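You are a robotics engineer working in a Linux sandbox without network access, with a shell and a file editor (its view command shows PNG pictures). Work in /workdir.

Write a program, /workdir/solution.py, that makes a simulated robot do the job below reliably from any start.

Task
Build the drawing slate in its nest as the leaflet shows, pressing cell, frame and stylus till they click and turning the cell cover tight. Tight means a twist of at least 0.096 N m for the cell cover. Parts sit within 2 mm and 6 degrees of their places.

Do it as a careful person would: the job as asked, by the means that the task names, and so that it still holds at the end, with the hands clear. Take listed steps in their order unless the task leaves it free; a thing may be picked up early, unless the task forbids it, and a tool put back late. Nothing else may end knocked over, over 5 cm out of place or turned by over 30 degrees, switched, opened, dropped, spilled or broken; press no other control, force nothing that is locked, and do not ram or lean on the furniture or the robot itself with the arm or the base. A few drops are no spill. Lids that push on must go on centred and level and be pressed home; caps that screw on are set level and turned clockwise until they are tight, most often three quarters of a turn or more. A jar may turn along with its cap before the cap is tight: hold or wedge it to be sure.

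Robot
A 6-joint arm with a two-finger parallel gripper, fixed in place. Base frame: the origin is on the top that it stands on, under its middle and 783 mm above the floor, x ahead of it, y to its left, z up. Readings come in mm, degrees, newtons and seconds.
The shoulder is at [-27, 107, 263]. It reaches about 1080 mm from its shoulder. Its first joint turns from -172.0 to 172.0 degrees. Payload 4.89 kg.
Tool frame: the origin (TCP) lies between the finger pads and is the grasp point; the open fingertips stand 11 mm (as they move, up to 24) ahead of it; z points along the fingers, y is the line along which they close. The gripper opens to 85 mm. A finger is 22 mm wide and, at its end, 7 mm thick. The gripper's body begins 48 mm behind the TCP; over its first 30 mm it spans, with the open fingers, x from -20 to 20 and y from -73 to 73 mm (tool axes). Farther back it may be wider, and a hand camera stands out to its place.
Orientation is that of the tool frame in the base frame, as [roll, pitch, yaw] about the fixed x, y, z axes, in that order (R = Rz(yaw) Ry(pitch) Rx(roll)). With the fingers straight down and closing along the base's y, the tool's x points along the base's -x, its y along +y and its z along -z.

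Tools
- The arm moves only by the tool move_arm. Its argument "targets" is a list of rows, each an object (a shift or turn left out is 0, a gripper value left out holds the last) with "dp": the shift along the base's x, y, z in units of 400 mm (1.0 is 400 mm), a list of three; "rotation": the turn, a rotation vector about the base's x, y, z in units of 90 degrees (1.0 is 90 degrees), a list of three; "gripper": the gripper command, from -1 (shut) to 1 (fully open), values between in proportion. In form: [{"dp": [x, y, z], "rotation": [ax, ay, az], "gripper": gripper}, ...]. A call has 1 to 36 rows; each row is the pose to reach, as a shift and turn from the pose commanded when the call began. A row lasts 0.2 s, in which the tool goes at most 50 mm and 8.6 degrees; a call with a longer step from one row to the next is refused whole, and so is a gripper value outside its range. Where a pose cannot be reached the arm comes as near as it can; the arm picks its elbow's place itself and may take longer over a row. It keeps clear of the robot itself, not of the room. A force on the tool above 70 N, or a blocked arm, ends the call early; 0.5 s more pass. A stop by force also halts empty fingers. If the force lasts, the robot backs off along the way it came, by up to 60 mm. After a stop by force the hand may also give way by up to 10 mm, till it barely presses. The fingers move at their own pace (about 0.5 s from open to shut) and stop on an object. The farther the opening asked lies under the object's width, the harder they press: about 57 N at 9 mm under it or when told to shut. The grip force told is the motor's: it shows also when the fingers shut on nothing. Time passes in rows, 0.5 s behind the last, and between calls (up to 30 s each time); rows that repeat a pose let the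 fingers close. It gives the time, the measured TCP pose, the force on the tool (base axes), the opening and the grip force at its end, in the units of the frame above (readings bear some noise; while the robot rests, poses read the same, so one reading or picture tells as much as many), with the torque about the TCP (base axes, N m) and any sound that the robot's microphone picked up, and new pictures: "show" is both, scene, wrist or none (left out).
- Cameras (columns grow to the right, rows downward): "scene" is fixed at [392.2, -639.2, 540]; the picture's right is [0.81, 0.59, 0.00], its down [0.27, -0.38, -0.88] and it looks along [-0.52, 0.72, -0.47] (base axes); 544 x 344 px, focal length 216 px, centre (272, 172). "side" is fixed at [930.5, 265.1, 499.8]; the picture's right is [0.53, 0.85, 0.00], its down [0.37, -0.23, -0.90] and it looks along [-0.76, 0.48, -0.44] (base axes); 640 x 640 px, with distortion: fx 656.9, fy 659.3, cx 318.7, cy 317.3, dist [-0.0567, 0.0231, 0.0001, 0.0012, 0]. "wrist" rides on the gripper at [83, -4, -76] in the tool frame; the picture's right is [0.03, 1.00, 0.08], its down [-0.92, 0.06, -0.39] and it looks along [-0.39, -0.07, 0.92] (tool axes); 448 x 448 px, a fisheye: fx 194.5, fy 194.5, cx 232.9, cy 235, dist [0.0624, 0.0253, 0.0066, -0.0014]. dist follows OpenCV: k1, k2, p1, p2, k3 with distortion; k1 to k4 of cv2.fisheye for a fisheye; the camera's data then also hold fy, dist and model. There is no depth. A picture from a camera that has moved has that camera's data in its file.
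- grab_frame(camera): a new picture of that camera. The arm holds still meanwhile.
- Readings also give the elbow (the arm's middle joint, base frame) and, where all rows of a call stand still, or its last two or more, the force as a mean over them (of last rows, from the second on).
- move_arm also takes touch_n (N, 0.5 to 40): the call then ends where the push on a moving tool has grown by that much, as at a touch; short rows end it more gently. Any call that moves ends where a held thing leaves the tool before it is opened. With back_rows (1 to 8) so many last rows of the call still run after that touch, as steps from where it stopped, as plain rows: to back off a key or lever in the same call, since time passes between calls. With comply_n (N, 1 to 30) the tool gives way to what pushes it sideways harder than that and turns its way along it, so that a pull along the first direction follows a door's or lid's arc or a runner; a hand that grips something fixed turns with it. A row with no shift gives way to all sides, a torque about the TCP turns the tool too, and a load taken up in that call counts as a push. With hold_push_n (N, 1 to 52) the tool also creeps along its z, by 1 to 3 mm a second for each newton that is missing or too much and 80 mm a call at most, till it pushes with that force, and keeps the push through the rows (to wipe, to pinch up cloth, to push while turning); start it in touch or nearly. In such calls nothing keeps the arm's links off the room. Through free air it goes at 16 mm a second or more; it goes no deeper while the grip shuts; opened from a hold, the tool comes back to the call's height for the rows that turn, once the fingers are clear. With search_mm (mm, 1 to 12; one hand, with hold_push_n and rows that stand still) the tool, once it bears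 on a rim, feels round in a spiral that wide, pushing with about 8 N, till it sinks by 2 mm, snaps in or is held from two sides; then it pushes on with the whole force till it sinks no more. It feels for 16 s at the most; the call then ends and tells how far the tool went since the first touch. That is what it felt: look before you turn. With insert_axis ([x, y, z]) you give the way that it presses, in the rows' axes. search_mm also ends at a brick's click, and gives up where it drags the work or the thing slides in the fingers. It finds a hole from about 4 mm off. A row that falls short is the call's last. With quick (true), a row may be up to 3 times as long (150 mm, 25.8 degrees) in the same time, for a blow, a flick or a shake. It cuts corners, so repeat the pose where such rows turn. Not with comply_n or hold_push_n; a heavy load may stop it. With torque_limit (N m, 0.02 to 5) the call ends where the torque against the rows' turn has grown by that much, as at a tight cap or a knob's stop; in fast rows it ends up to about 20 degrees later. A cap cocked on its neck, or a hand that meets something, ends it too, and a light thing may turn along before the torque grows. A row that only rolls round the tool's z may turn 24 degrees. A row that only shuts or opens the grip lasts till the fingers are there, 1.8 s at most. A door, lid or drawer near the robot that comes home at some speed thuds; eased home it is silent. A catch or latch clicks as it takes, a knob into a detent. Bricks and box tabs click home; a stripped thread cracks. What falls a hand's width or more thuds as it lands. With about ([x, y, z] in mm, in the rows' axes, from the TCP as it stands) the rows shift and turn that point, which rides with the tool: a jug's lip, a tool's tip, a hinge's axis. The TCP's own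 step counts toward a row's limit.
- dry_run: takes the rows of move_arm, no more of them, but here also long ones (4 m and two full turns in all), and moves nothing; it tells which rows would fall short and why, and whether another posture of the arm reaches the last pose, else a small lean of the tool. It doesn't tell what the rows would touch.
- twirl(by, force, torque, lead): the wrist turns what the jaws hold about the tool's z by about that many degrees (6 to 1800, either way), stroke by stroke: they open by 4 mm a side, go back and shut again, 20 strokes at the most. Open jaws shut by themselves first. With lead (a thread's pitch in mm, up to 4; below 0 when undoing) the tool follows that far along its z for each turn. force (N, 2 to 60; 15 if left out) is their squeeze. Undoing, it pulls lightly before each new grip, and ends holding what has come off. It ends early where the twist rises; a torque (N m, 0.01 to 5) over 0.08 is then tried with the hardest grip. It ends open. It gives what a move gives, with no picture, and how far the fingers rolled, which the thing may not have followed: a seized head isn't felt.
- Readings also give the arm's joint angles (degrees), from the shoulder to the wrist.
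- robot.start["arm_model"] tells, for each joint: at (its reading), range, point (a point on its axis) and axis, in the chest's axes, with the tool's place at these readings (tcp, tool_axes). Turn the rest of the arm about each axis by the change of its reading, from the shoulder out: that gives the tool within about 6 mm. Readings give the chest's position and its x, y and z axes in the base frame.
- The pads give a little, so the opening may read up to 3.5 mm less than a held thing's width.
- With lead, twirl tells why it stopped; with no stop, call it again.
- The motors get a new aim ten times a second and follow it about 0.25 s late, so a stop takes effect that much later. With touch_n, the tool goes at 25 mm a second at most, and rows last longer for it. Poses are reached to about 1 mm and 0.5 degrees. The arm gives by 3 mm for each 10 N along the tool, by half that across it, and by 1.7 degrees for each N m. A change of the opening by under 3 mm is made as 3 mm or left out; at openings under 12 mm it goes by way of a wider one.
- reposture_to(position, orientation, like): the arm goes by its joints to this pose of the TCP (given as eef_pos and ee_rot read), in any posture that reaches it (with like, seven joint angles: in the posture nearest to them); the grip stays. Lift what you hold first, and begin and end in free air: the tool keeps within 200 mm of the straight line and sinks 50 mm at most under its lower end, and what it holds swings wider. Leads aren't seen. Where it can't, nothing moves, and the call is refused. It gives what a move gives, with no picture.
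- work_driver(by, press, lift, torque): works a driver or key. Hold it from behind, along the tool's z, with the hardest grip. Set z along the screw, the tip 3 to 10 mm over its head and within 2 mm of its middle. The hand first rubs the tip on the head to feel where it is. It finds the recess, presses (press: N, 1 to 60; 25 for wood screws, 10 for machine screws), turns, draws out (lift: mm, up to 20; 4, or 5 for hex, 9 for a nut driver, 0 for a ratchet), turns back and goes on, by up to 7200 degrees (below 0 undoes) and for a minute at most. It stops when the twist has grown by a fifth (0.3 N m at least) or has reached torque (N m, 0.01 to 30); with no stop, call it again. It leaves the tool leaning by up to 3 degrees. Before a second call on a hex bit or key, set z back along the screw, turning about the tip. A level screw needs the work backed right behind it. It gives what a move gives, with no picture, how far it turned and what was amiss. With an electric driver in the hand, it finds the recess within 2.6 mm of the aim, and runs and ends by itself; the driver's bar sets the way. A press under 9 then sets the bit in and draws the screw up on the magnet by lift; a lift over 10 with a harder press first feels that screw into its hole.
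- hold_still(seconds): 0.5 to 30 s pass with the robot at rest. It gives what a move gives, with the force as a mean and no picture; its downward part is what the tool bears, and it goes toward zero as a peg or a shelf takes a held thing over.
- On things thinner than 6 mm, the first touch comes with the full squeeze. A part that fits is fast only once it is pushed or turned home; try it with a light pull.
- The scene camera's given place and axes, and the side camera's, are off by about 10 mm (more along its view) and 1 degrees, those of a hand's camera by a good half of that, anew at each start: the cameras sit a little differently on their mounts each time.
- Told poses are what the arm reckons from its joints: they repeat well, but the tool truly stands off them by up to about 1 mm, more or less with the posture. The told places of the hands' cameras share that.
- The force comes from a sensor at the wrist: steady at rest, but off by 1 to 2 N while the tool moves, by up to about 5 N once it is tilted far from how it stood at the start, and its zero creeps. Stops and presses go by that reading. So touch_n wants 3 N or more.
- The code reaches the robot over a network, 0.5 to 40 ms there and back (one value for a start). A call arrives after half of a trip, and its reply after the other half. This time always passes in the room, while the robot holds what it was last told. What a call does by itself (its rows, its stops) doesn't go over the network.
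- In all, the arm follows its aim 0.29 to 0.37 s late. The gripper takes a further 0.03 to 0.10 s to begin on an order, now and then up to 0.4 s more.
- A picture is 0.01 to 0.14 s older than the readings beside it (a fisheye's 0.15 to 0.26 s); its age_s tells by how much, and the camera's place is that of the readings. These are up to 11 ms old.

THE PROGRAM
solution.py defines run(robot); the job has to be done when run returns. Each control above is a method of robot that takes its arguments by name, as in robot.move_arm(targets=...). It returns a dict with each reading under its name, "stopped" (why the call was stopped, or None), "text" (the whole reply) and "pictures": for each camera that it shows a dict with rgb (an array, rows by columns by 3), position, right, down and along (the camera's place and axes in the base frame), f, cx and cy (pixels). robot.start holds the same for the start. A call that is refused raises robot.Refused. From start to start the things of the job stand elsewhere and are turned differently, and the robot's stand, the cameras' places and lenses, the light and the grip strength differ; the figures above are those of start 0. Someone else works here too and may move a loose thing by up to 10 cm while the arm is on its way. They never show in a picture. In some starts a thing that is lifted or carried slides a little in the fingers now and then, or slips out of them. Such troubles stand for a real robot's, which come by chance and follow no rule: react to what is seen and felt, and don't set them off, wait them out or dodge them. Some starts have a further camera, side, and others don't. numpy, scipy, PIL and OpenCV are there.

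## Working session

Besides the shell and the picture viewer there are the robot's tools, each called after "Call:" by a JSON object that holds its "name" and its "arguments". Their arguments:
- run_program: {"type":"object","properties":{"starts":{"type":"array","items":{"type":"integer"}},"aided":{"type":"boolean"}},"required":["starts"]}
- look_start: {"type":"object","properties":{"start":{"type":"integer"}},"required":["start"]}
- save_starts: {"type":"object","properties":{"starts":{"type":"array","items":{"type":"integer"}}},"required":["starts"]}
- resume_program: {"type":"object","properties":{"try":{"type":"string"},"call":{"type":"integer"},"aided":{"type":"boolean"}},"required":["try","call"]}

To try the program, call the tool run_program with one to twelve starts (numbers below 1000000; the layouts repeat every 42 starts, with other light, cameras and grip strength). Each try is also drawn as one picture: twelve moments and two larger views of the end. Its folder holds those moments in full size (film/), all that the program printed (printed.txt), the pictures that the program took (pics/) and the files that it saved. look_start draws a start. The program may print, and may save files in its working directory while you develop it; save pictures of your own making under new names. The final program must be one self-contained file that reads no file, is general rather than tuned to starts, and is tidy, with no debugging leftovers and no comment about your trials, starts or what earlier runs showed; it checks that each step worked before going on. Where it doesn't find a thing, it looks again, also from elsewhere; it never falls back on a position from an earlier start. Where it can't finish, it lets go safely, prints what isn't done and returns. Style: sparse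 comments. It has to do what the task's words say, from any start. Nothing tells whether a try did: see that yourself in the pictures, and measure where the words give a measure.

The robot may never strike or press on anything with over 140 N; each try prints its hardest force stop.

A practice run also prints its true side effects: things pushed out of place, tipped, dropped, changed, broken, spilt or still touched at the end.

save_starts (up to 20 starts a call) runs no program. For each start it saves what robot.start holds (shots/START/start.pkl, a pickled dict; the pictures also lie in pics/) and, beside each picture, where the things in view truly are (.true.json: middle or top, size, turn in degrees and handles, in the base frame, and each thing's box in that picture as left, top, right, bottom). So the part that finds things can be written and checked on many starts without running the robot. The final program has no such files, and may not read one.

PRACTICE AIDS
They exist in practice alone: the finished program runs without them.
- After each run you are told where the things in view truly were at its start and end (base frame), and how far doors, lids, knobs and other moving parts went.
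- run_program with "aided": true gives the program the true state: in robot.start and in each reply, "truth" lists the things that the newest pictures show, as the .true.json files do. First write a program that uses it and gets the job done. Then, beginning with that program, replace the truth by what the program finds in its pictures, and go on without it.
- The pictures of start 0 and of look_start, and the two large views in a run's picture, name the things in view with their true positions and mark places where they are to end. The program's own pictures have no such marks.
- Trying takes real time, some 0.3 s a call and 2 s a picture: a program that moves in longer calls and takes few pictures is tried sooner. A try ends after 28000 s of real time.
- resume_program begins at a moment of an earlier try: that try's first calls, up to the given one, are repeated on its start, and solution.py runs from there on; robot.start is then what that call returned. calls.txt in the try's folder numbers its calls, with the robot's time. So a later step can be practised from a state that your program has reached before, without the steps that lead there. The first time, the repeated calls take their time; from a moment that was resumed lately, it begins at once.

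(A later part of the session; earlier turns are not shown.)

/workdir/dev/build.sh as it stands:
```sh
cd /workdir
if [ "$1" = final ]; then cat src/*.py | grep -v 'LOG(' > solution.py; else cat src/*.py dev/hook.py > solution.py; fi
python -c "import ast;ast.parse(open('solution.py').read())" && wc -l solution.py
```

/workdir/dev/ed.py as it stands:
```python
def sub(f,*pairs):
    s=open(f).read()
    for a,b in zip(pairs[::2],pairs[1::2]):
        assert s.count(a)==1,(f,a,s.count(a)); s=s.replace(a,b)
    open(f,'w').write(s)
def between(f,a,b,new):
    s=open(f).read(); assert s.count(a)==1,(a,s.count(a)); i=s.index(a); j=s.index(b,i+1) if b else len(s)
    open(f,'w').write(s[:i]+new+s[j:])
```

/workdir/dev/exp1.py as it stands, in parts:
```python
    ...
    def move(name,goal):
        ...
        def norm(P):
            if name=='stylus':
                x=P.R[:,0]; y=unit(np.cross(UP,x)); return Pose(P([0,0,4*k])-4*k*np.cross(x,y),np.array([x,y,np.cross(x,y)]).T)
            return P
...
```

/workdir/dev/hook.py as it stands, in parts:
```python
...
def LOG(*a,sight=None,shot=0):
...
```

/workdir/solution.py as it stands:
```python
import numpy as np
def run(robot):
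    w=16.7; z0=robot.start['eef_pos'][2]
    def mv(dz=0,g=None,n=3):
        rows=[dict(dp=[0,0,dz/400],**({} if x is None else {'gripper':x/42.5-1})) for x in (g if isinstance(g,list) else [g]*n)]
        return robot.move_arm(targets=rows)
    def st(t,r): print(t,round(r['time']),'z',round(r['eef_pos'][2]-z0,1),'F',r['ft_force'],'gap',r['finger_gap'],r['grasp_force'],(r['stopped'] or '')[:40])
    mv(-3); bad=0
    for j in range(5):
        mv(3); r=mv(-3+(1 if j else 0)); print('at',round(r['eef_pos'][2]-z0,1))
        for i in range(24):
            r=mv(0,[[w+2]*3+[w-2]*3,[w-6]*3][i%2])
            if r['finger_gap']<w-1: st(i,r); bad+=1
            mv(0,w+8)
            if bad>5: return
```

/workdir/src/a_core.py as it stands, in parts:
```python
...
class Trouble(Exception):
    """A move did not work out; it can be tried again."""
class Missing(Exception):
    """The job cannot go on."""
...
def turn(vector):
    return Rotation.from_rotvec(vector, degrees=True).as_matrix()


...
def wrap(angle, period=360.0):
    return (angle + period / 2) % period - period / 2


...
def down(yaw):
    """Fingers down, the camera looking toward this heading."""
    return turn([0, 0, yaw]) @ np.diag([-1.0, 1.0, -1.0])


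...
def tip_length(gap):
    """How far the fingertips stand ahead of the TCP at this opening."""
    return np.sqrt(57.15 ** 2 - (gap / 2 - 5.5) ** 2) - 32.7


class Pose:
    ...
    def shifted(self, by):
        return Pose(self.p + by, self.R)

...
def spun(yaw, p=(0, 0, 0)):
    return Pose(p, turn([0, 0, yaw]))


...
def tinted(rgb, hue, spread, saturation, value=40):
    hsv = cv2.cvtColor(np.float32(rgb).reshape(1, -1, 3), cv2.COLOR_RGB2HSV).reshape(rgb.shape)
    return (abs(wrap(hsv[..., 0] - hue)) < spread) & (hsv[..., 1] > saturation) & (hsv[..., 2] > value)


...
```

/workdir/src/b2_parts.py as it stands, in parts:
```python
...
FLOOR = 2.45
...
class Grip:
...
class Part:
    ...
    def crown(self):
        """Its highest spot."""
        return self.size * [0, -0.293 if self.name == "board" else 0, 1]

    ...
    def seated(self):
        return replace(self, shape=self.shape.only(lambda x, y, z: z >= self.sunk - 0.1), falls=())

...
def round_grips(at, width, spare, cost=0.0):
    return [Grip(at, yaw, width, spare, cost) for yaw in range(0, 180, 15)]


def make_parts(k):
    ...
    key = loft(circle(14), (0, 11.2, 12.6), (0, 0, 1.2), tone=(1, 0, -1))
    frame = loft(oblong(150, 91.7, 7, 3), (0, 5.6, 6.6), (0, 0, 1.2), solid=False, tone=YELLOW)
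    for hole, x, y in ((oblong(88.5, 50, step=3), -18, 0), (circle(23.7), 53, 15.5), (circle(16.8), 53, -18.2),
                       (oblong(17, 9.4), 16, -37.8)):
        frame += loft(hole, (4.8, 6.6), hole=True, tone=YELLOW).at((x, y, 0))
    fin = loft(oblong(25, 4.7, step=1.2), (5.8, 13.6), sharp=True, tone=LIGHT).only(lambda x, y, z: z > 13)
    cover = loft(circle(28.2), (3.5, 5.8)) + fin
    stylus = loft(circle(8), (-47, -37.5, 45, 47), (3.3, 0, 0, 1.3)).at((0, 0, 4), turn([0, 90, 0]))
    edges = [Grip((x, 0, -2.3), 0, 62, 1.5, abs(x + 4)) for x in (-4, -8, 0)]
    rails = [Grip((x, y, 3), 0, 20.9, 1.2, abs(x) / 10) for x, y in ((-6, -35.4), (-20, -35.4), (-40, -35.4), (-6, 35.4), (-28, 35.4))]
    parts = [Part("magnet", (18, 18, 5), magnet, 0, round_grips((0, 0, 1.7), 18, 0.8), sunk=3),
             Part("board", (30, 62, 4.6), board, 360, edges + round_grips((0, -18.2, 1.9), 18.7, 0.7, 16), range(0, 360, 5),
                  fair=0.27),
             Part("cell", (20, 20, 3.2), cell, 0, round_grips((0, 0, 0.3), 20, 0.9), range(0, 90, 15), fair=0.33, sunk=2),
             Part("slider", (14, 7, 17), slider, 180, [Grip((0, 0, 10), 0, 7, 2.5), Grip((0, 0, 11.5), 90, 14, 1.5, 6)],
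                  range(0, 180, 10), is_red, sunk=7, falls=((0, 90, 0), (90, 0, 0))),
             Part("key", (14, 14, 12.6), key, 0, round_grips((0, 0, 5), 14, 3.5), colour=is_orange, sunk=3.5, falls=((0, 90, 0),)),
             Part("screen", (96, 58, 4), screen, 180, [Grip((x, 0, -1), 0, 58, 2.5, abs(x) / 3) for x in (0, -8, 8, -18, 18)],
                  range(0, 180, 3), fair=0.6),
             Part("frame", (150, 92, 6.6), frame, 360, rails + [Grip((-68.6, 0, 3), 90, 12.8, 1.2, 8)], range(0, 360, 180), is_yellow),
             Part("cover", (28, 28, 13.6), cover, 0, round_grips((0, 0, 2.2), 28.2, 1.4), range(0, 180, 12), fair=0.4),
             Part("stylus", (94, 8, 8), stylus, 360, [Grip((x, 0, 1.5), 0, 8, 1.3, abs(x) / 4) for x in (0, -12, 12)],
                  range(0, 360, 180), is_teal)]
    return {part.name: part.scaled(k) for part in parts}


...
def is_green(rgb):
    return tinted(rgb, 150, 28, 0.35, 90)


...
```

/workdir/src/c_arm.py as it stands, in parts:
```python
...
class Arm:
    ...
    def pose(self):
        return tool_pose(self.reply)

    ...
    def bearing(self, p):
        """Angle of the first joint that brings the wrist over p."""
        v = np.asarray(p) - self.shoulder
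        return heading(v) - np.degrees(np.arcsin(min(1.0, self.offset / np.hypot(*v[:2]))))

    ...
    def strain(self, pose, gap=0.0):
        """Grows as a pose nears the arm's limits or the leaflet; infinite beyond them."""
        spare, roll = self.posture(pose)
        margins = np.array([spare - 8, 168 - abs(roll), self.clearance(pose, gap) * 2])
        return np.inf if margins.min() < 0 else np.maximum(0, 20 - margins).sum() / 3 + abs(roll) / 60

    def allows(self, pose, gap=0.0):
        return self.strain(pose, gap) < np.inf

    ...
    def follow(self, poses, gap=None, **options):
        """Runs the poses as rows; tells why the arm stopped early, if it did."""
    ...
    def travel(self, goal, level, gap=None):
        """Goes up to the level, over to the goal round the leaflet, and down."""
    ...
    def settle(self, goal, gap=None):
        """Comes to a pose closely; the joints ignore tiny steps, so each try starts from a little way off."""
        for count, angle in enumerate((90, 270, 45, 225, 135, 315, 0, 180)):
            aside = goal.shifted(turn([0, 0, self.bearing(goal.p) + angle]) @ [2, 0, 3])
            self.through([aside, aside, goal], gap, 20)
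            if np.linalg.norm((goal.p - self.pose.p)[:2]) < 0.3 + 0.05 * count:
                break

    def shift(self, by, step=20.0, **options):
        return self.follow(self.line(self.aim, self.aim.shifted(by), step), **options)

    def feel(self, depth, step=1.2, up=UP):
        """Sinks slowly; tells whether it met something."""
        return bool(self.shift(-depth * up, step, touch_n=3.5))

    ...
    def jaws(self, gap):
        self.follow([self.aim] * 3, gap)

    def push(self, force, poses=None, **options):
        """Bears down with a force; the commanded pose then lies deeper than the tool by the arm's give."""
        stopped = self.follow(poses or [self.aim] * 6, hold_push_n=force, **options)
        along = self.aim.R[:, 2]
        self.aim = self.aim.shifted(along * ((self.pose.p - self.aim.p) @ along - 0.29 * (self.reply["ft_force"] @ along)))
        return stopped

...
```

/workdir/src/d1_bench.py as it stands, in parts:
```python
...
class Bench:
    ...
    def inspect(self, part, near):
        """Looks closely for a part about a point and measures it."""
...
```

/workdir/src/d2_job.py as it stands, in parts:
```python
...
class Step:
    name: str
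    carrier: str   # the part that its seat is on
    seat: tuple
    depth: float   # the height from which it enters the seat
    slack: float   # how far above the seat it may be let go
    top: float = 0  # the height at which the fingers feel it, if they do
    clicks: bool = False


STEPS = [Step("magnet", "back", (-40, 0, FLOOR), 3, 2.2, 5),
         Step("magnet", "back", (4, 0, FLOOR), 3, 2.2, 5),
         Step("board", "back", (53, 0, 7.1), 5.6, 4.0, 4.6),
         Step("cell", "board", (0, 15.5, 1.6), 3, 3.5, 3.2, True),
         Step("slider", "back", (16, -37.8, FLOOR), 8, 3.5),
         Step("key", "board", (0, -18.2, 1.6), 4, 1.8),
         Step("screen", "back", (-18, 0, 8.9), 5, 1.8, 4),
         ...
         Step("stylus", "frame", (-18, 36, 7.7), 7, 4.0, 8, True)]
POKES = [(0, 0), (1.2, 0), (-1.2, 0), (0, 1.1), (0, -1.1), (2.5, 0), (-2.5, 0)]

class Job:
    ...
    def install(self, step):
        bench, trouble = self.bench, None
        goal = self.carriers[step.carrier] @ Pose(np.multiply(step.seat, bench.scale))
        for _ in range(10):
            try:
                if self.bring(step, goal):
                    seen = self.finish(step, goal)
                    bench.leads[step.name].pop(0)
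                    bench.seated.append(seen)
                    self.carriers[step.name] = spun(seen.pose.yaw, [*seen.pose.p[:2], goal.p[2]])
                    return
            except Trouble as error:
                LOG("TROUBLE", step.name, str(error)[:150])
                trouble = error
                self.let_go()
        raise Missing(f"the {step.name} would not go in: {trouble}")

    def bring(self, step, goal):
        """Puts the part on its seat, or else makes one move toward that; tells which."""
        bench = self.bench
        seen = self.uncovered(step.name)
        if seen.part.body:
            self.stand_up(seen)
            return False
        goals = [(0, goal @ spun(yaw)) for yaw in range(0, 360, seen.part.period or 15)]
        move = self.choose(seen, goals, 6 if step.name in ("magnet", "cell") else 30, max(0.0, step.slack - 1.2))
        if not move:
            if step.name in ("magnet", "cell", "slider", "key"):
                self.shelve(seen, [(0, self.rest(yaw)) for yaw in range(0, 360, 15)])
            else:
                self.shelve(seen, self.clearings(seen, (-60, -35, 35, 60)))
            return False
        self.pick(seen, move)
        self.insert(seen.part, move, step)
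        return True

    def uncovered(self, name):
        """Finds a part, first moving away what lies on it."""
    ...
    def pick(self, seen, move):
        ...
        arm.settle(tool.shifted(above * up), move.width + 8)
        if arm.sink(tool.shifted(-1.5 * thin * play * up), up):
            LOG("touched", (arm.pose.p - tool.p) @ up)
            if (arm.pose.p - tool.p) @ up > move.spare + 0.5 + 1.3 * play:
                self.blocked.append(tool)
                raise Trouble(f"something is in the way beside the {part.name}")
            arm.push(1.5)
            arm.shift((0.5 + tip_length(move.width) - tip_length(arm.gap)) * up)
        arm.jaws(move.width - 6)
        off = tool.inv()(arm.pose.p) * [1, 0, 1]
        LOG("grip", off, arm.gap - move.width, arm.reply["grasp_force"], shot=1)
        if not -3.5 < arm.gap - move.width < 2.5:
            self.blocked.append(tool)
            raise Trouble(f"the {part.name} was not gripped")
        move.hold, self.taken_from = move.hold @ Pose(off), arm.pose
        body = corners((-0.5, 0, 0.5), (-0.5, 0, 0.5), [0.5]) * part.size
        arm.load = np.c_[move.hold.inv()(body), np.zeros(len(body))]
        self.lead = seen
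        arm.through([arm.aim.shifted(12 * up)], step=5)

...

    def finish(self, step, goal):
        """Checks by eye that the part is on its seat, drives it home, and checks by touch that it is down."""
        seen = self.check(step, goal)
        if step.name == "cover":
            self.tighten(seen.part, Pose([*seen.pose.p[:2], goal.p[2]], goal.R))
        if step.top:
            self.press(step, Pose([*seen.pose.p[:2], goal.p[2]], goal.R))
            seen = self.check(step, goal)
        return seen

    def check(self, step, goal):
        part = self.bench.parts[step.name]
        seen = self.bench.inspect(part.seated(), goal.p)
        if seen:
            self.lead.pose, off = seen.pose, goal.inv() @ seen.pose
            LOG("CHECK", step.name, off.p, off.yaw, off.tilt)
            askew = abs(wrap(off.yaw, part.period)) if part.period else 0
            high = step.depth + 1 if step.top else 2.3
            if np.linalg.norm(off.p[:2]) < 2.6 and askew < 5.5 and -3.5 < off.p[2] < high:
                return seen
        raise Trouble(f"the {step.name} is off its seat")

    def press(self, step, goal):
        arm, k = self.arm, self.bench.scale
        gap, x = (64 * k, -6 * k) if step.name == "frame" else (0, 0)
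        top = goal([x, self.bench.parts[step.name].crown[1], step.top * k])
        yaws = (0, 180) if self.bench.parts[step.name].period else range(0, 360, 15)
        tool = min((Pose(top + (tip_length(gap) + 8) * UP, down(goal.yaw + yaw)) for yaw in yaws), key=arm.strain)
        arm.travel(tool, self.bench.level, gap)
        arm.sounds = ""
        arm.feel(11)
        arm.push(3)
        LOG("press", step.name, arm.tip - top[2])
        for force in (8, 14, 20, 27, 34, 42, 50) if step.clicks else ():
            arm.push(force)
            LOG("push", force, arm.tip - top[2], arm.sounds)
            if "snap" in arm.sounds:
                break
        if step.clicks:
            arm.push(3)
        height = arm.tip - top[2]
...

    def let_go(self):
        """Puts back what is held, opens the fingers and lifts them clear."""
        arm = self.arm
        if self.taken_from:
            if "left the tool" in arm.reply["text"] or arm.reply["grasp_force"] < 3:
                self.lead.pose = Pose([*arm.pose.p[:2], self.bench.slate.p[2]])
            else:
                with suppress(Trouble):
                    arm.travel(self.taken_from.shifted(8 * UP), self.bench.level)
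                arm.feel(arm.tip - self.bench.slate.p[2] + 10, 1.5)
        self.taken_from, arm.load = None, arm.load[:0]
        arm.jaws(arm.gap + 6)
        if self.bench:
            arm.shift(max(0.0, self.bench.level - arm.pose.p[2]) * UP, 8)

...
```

```bash
cd /workdir; cat > dev/e.py <<'E'
from ed import *
sub('src/b2_parts.py','(x, 0, -2.3), 0, 62, 1.5','(x, 0, -3.3), 0, 62, 1.8','round_grips((0, 0, 1.7), 18, 0.8)','round_grips((0, 0, 0.2), 18, 1.5)',
'round_grips((0, 0, 0.3), 20, 0.9)','round_grips((0, 0, -1.3), 20, 2.0)','round_grips((0, 0, 5), 14, 3.5)','round_grips((0, 0, 2.5), 14, 4)',
'Grip((x, 0, -1), 0, 58, 2.5,','Grip((x, 0, -2), 0, 58, 3,','Grip((x, y, 3), 0, 20.9, 1.2,','Grip((x, y, 1.7), 0, 20.9, 2,','Grip((-68.6, 0, 3), 90, 12.8, 1.2, 8)','Grip((-68.6, 0, 1.7), 90, 12.8, 2, 8)',
'round_grips((0, 0, 2.2), 28.2, 1.4)','round_grips((0, 0, 1), 28.2, 2.2)','Grip((x, 0, 1.5), 0, 8, 1.3,','Grip((x, 0, 0.8), 0, 8, 1.8,',
'tinted(rgb, 150, 28, 0.35, 90)','tinted(rgb, 150, 28, 0.35, 55)')
sub('src/d2_job.py','(-40, 0, FLOOR), 3, 2.2, 5)','(-40, 0, FLOOR), 3, 4, 5)','(4, 0, FLOOR), 3, 2.2, 5)','(4, 0, FLOOR), 3, 4, 5)','1.6), 3, 3.5, 3.2, True)','1.6), 3, 4.6, 3.2, True)',
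'4, 1.8)','4, 2.0)','arm.jaws(move.width - 6)','arm.jaws(move.width - 4)','if not -3.5 < arm.gap - move.width < 2.5:','if abs(arm.gap - move.width) > 2.5:',
'''                    seen = self.finish(step, goal)
                    bench.leads[step.name].pop(0)
''','''                    seen = self.finish(step, goal)
                    bench.leads[step.name].pop(0)
''',
'''        seen = self.uncovered(step.name)
        if seen.part.body:
''','''        seen = self.lead = self.uncovered(step.name)
        if step.holds(seen, goal):
            return True
        if seen.part.body:
''','''    clicks: bool = False
''','''    clicks: bool = False

    def holds(self, seen, goal):
        """Whether a part lies on this seat, as far as the eye can tell."""
        off, period = goal.inv() @ seen.pose, seen.part.period
        askew = seen.part.body or off.tilt > 11 or period and abs(wrap(off.yaw, period)) > 5.5
        LOG("CHECK", self.name, off.p, off.yaw, off.tilt) if np.linalg.norm(off.p) < 20 else 0
        return not askew and np.linalg.norm(off.p[:2]) < 2.6 and -3.5 < off.p[2] < (self.depth + 1.5 if self.top else 2.3)
''','''        bench, trouble = self.bench, None
''','''        bench, trouble, self.arm.sounds = self.bench, None, ""
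''')
between('src/d2_job.py','    def finish(self, step, goal):','    def let_go(self):','''    def finish(self, step, goal):
        """Checks by eye that the part is on its seat, drives it home, and checks by touch that it is down."""
        seen = self.check(step, goal)
        if not seen:
            raise Trouble(f"the {step.name} is off its seat")
        home = Pose([*seen.pose.p[:2], goal.p[2]], goal.R)
        if step.name == "cover":
            self.tighten(home.p, seen.pose.yaw)
        if step.top:
            self.press(step, home)
        if step.name in ("board", "frame"):
            seen = self.check(step, goal) or seen
        return seen

    def check(self, step, goal):
        seen = self.bench.inspect(self.bench.parts[step.name].seated(), goal.p)
        return seen if seen and step.holds(seen, goal) else None

    def press(self, step, goal):
        arm, k, part = self.arm, self.bench.scale, self.bench.parts[step.name]
        gap, x = (64 * k, -6 * k) if step.name == "frame" else (0, 0)
        top = goal([x, part.crown[1], step.top * k])
        tools = [Pose(top + (tip_length(gap) + 8) * UP, down(goal.yaw + yaw)) for yaw in range(0, 360, 180 if part.period else 15)]
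        arm.travel(min(tools, key=lambda tool: arm.strain(tool, gap)), self.bench.level, gap)
        arm.feel(11)
        arm.push(3)
        LOG("press", step.name, arm.tip - top[2])
        if step.name == "magnet" and arm.tip > top[2] + 1.1:
            arm.push(9, search_mm=2.5)
        for force in (8, 14, 20, 27, 34, 42, 50) if step.clicks else ():
            if "snap" not in arm.sounds:
                arm.push(force, **({"search_mm": 2.5} if (step.name, force) == ("cell", 34) else {}))
                LOG("push", force, arm.tip - top[2], arm.sounds)
        arm.push(3)
        height = arm.tip - top[2]
        LOG("HEIGHT", step.name, height, arm.sounds)
        arm.shift(12 * UP)
        if abs(height) > 1.2 or step.clicks and "snap" not in arm.sounds and height > 0.6:
            raise Trouble(f"the {step.name} is not down on its seat")

    def arc(self, axis):
        """The poses of a clockwise stroke about the cover, leaning as far as the leaflet makes it needful."""
        arm, arcs = self.arm, []
        for lean in (0, -3, -6, -9, -12, -16, 5):
            R = down(arm.bearing(axis)) @ turn([0, lean, 0])
            hold = Pose((6.8 * self.bench.scale + 10 * abs(R[2, 0])) * UP - R[:, 2] * tip_length(15), R)
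            poses = [spun(yaw, axis) @ hold for yaw in range(150, -151, -3)]
            for allowed, run in itertools.groupby(poses, lambda q: arm.allows(q, 30) and arm.allows(q.shifted(12 * UP), 30)):
                run = list(run)
                spare = max(0, len(run) - 63) // 2
                arcs.append((allowed * min(len(run), 45) - abs(lean) / 2, run[spare:spare + 63]))
        return max(arcs, key=lambda arc: arc[0])[1]

    def tighten(self, axis, fin):
        """Turns the cover by the faces or the ends of its fin, stroke by stroke, till it is tight."""
        arm, arc = self.arm, self.arc(axis)
        for count in range(12):
            stroke = list(itertools.dropwhile(lambda q: abs(wrap(q.yaw - fin, 90)) > 1.6, arc))
            if len(stroke) < 3:
                raise Missing("there is no room to turn the cover")
            width = self.bench.scale * (4.7 if abs(wrap(stroke[0].yaw - fin, 180)) < 45 else 25)
            arm.travel(stroke[0].shifted(12 * UP), -np.inf if count else self.bench.level, width + 9)
            arm.settle(arm.aim)
            if arm.feel(min(12, 10.5 + count / 2), 1.5) and arm.pose.p[2] > stroke[0].p[2] + 4:
                raise Trouble("the fingers did not get round the cover's fin")
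            zero = arm.reply["moment"][2]
            arm.jaws(width - 7)
            LOG("stroke", len(stroke), 180 - stroke[0].tilt, width, arm.gap - width, arm.reply["ft_force"], arm.reply["moment"][2] * 10, zero * 10)
            stopped, twist = arm.push(4, stroke[:1] * 3 + stroke[1:], torque_limit=0.12), 0.0
            at = np.argmin([abs(wrap(q.yaw - arm.pose.yaw)) for q in stroke])
            for q in stroke[at + 1:] if stopped else ():
                if twist < TIGHT:
                    arm.follow([Pose([*q.p[:2], arm.aim.p[2]], q.R)] * 3)
                    twist = arm.reply["moment"][2] - zero
                    LOG("twist", twist * 10)
            LOG("turned", wrap(stroke[0].yaw - arm.pose.yaw), arm.tip - axis[2], arm.reply["moment"][2] * 10, arm.sounds, str(stopped)[:60])
            fin += arm.pose.yaw - stroke[0].yaw
            arm.follow([arm.pose] * 2)
            arm.jaws(width + 9)
            arm.shift((stroke[0].p[2] + 12 - arm.aim.p[2]) * UP, 5)
            if twist >= TIGHT:
                return
        raise Trouble("the cover's thread did not take")

''')
sub('src/d2_job.py','POKES = [','TIGHT = 0.19  # N m, twice the twist that is asked for\nPOKES = [')
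E
python dev/e.py; sh dev/build.sh
```

```text
1468 solution.py
```

Call:
{"name": "run_program", "arguments": {"starts": [3,4,5,6], "aided": true}}

```text
start 3: the program ran to its end; ended at 883 s after 506 calls; force stops 0; side effects: none; picture: runs/028_start3/film.png
truly, at the start (base frame, mm): round magnet middle [777.0, -63.0, 14.0], turned 24.0 degrees; round magnet middle [948.0, 52.0, 14.0], turned 41.0 degrees; slate circuit board middle [622.0, -76.0, 15.0], turned -144.0 degrees; erase key middle [983.0, 69.0, 11.0], turned -82.0 degrees; lock slider middle [661.0, 24.0, 8.0], turned -137.0 degrees; screen panel middle [522.0, -133.0, 15.0], turned -167.0 degrees; coin cell middle [859.0, -6.0, 13.0], turned 14.0 degrees; slate frame middle [499.0, -13.0, 19.0], turned -71.0 degrees; cell cover middle [958.0, -7.0, 6.0], turned -149.0 degrees; stylus middle [712.0, -140.0, 3.0], turned 62.0 degrees; slate parts board middle [548.0, -79.0, 8.0], turned 27.0 degrees; slate back middle [744.0, 95.0, 13.0], turned 31.0 degrees; small parts board middle [880.0, 10.0, 6.0], turned 33.0 degrees; battery middle [449.0, 237.0, 9.0], turned -145.0 degrees
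truly, at the end (base frame, mm): round magnet middle [747.0, 97.0, 12.0], turned 88.0 degrees; round magnet middle [712.0, 75.0, 12.0], turned 90.0 degrees; slate circuit board middle [786.0, 121.0, 16.0], turned 31.0 degrees; erase key middle [795.0, 106.0, 21.0], turned -95.0 degrees; lock slider middle [775.0, 72.0, 17.0], turned -149.0 degrees; screen panel middle [730.0, 86.0, 17.0], turned -149.0 degrees; coin cell middle [779.0, 133.0, 17.0], turned 48.0 degrees; slate frame middle [744.0, 94.0, 22.0], turned 31.0 degrees; cell cover middle [779.0, 133.0, 26.0], turned 173.0 degrees; stylus middle [712.0, 115.0, 27.0], turned 31.0 degrees; slate back middle [744.0, 94.0, 13.0], turned 31.0 degrees; small parts board middle [880.0, 10.0, 6.0], turned 33.0 degrees; slate parts board middle [548.0, -79.0, 8.0], turned 27.0 degrees; slate leaflet middle [1016.0, 278.0, 131.0], turned 30.0 degrees; battery middle [714.0, 432.0, 9.0], turned -154.0 degrees; front shell middle [671.0, 421.0, 9.0], turned 24.0 degrees
troubles 1

start 4: the program ran to its end; ended at 866 s after 464 calls; force stops 0; side effects: none; picture: runs/028_start4/film.png
truly, at the start (base frame, mm): round magnet middle [927.0, 33.0, 14.0], turned -176.0 degrees; round magnet middle [823.0, 24.0, 14.0], turned -158.0 degrees; slate circuit board middle [624.0, 126.0, 14.0], turned -161.0 degrees; erase key middle [807.0, 73.0, 5.0], turned 172.0 degrees; lock slider middle [694.0, 135.0, 7.0], turned -126.0 degrees; screen panel middle [517.0, 86.0, 14.0], turned -149.0 degrees; coin cell middle [725.0, 12.0, 13.0], turned 18.0 degrees; slate frame middle [538.0, 212.0, 13.0], turned 136.0 degrees; cell cover middle [961.0, -22.0, 5.0], turned 165.0 degrees; stylus middle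 [572.0, -54.0, 2.0], turned 0.0 degrees; slate parts board middle [545.0, 136.0, 7.0], turned 20.0 degrees
truly, at the end (base frame, mm): round magnet middle [800.0, 163.0, 11.0], turned -110.0 degrees; round magnet middle [758.0, 159.0, 11.0], turned -109.0 degrees; slate circuit board middle [847.0, 168.0, 15.0], turned 6.0 degrees; erase key middle [849.0, 150.0, 21.0], turned 171.0 degrees; lock slider middle [815.0, 128.0, 17.0], turned -174.0 degrees; screen panel middle [779.0, 161.0, 17.0], turned -174.0 degrees; coin cell middle [845.0, 183.0, 16.0], turned 160.0 degrees; slate frame middle [796.0, 163.0, 21.0], turned 6.0 degrees; cell cover middle [846.0, 183.0, 26.0], turned -121.0 degrees; stylus middle [775.0, 196.0, 27.0], turned 6.0 degrees; slate back middle [796.0, 163.0, 12.0], turned 6.0 degrees; small parts board middle [850.0, 28.0, 5.0], turned 7.0 degrees; slate leaflet middle [1103.0, 204.0, 127.0], turned 1.0 degrees; slate parts board middle [545.0, 136.0, 7.0], turned 20.0 degrees; battery middle [914.0, 480.0, 8.0], turned -179.0 degrees; front shell middle [870.0, 489.0, 8.0], turned -1.0 degrees
troubles 0

start 5: the program ran to its end; ended at 933 s after 523 calls; force stops 0; side effects: none; picture: runs/028_start5/film.png
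truly, at the start (base frame, mm): round magnet middle [176.0, 652.0, 16.0], turned -91.0 degrees; round magnet middle [210.0, 868.0, 16.0], turned -121.0 degrees; slate circuit board middle [124.0, 553.0, 16.0], turned -132.0 degrees; erase key middle [248.0, 801.0, 6.0], turned -146.0 degrees; lock slider middle [176.0, 629.0, 15.0], turned 173.0 degrees; screen panel middle [110.0, 436.0, 16.0], turned 66.0 degrees; coin cell middle [188.0, 757.0, 15.0], turned 58.0 degrees; slate frame middle [11.0, 542.0, 16.0], turned 133.0 degrees; cell cover middle [223.0, 889.0, 13.0], turned 75.0 degrees; stylus middle [61.0, 320.0, 4.0], turned -171.0 degrees; slate parts board middle [77.0, 488.0, 9.0], turned 83.0 degrees; slate back middle [45.0, 738.0, 14.0], turned 84.0 degrees; small parts board middle [193.0, 785.0, 6.0], turned 81.0 degrees
truly, at the end (base frame, mm): round magnet middle [45.0, 741.0, 13.0], turned -113.0 degrees; round magnet middle [40.0, 697.0, 13.0], turned -127.0 degrees; slate circuit board middle [50.0, 790.0, 17.0], turned 84.0 degrees; erase key middle [68.0, 788.0, 23.0], turned -168.0 degrees; lock slider middle [85.0, 749.0, 19.0], turned -96.0 degrees; screen panel middle [43.0, 719.0, 19.0], turned 84.0 degrees; coin cell middle [34.0, 792.0, 18.0], turned 38.0 degrees; slate frame middle [45.0, 737.0, 24.0], turned 84.0 degrees; cell cover middle [35.0, 792.0, 28.0], turned 29.0 degrees; stylus middle [6.0, 723.0, 29.0], turned 84.0 degrees; slate back middle [45.0, 737.0, 14.0], turned 84.0 degrees; small parts board middle [193.0, 785.0, 6.0], turned 81.0 degrees; slate parts board middle [77.0, 488.0, 9.0], turned 83.0 degrees; slate leaflet middle [62.0, 1079.0, 140.0], turned 85.0 degrees; battery middle [-242.0, 916.0, 9.0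], turned -101.0 degrees; front shell middle [-259.0, 874.0, 9.0], turned 77.0 degrees
troubles 1

start 6: the program ran to its end; ended at 791 s after 437 calls; force stops 0; side effects: none; picture: runs/028_start6/film.png
truly, at the start (base frame, mm): round magnet middle [658.0, 43.0, 9.0], turned -147.0 degrees; round magnet middle [741.0, 100.0, 9.0], turned -157.0 degrees; slate circuit board middle [548.0, 12.0, 9.0], turned 39.0 degrees; erase key middle [798.0, 125.0, 5.0], turned -133.0 degrees; lock slider middle [683.0, 130.0, 2.0], turned 75.0 degrees; screen panel middle [477.0, -61.0, 9.0], turned 26.0 degrees; coin cell middle [819.0, 163.0, 8.0], turned -165.0 degrees; slate frame middle [453.0, 81.0, 8.0], turned -39.0 degrees; cell cover middle [771.0, 58.0, 0.0], turned -72.0 degrees; stylus middle [498.0, -159.0, 3.0], turned 87.0 degrees; battery middle [317.0, 277.0, 4.0], turned -132.0 degrees; front shell middle [280.0, 251.0, 4.0], turned 46.0 degrees; toy handle number two middle [308.0, 285.0, 0.0], turned -132.0 degrees; battery lead middle [277.0, 286.0, 11.0]; slate parts board middle [482.0, -11.0, 2.0], turned 48.0 degrees; slate back middle [635.0, 204.0, 7.0], turned 44.0 degrees
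truly, at the end (base frame, mm): round magnet middle [608.0, 178.0, 6.0], turned -88.0 degrees; round magnet middle [638.0, 206.0, 6.0], turned -72.0 degrees; slate circuit board middle [670.0, 238.0, 10.0], turned 44.0 degrees; erase key middle [682.0, 226.0, 15.0], turned -165.0 degrees; lock slider middle [670.0, 188.0, 11.0], turned 44.0 degrees; screen panel middle [624.0, 192.0, 11.0], turned 44.0 degrees; coin cell middle [660.0, 248.0, 11.0], turned -160.0 degrees; slate frame middle [635.0, 204.0, 16.0], turned 44.0 degrees; cell cover middle [661.0, 248.0, 20.0], turned -24.0 degrees; stylus middle [600.0, 216.0, 21.0], turned 44.0 degrees; slate back middle [635.0, 204.0, 7.0], turned 44.0 degrees; small parts board middle [758.0, 118.0, 0.0], turned 38.0 degrees; slate leaflet middle [858.0, 431.0, 127.0], turned 47.0 degrees; slate parts board middle [482.0, -11.0, 2.0], turned 48.0 degrees; battery middle [533.0, 526.0, 4.0], turned -141.0 degrees; front shell middle [493.0, 505.0, 4.0], turned 37.0 degrees
troubles 0
```

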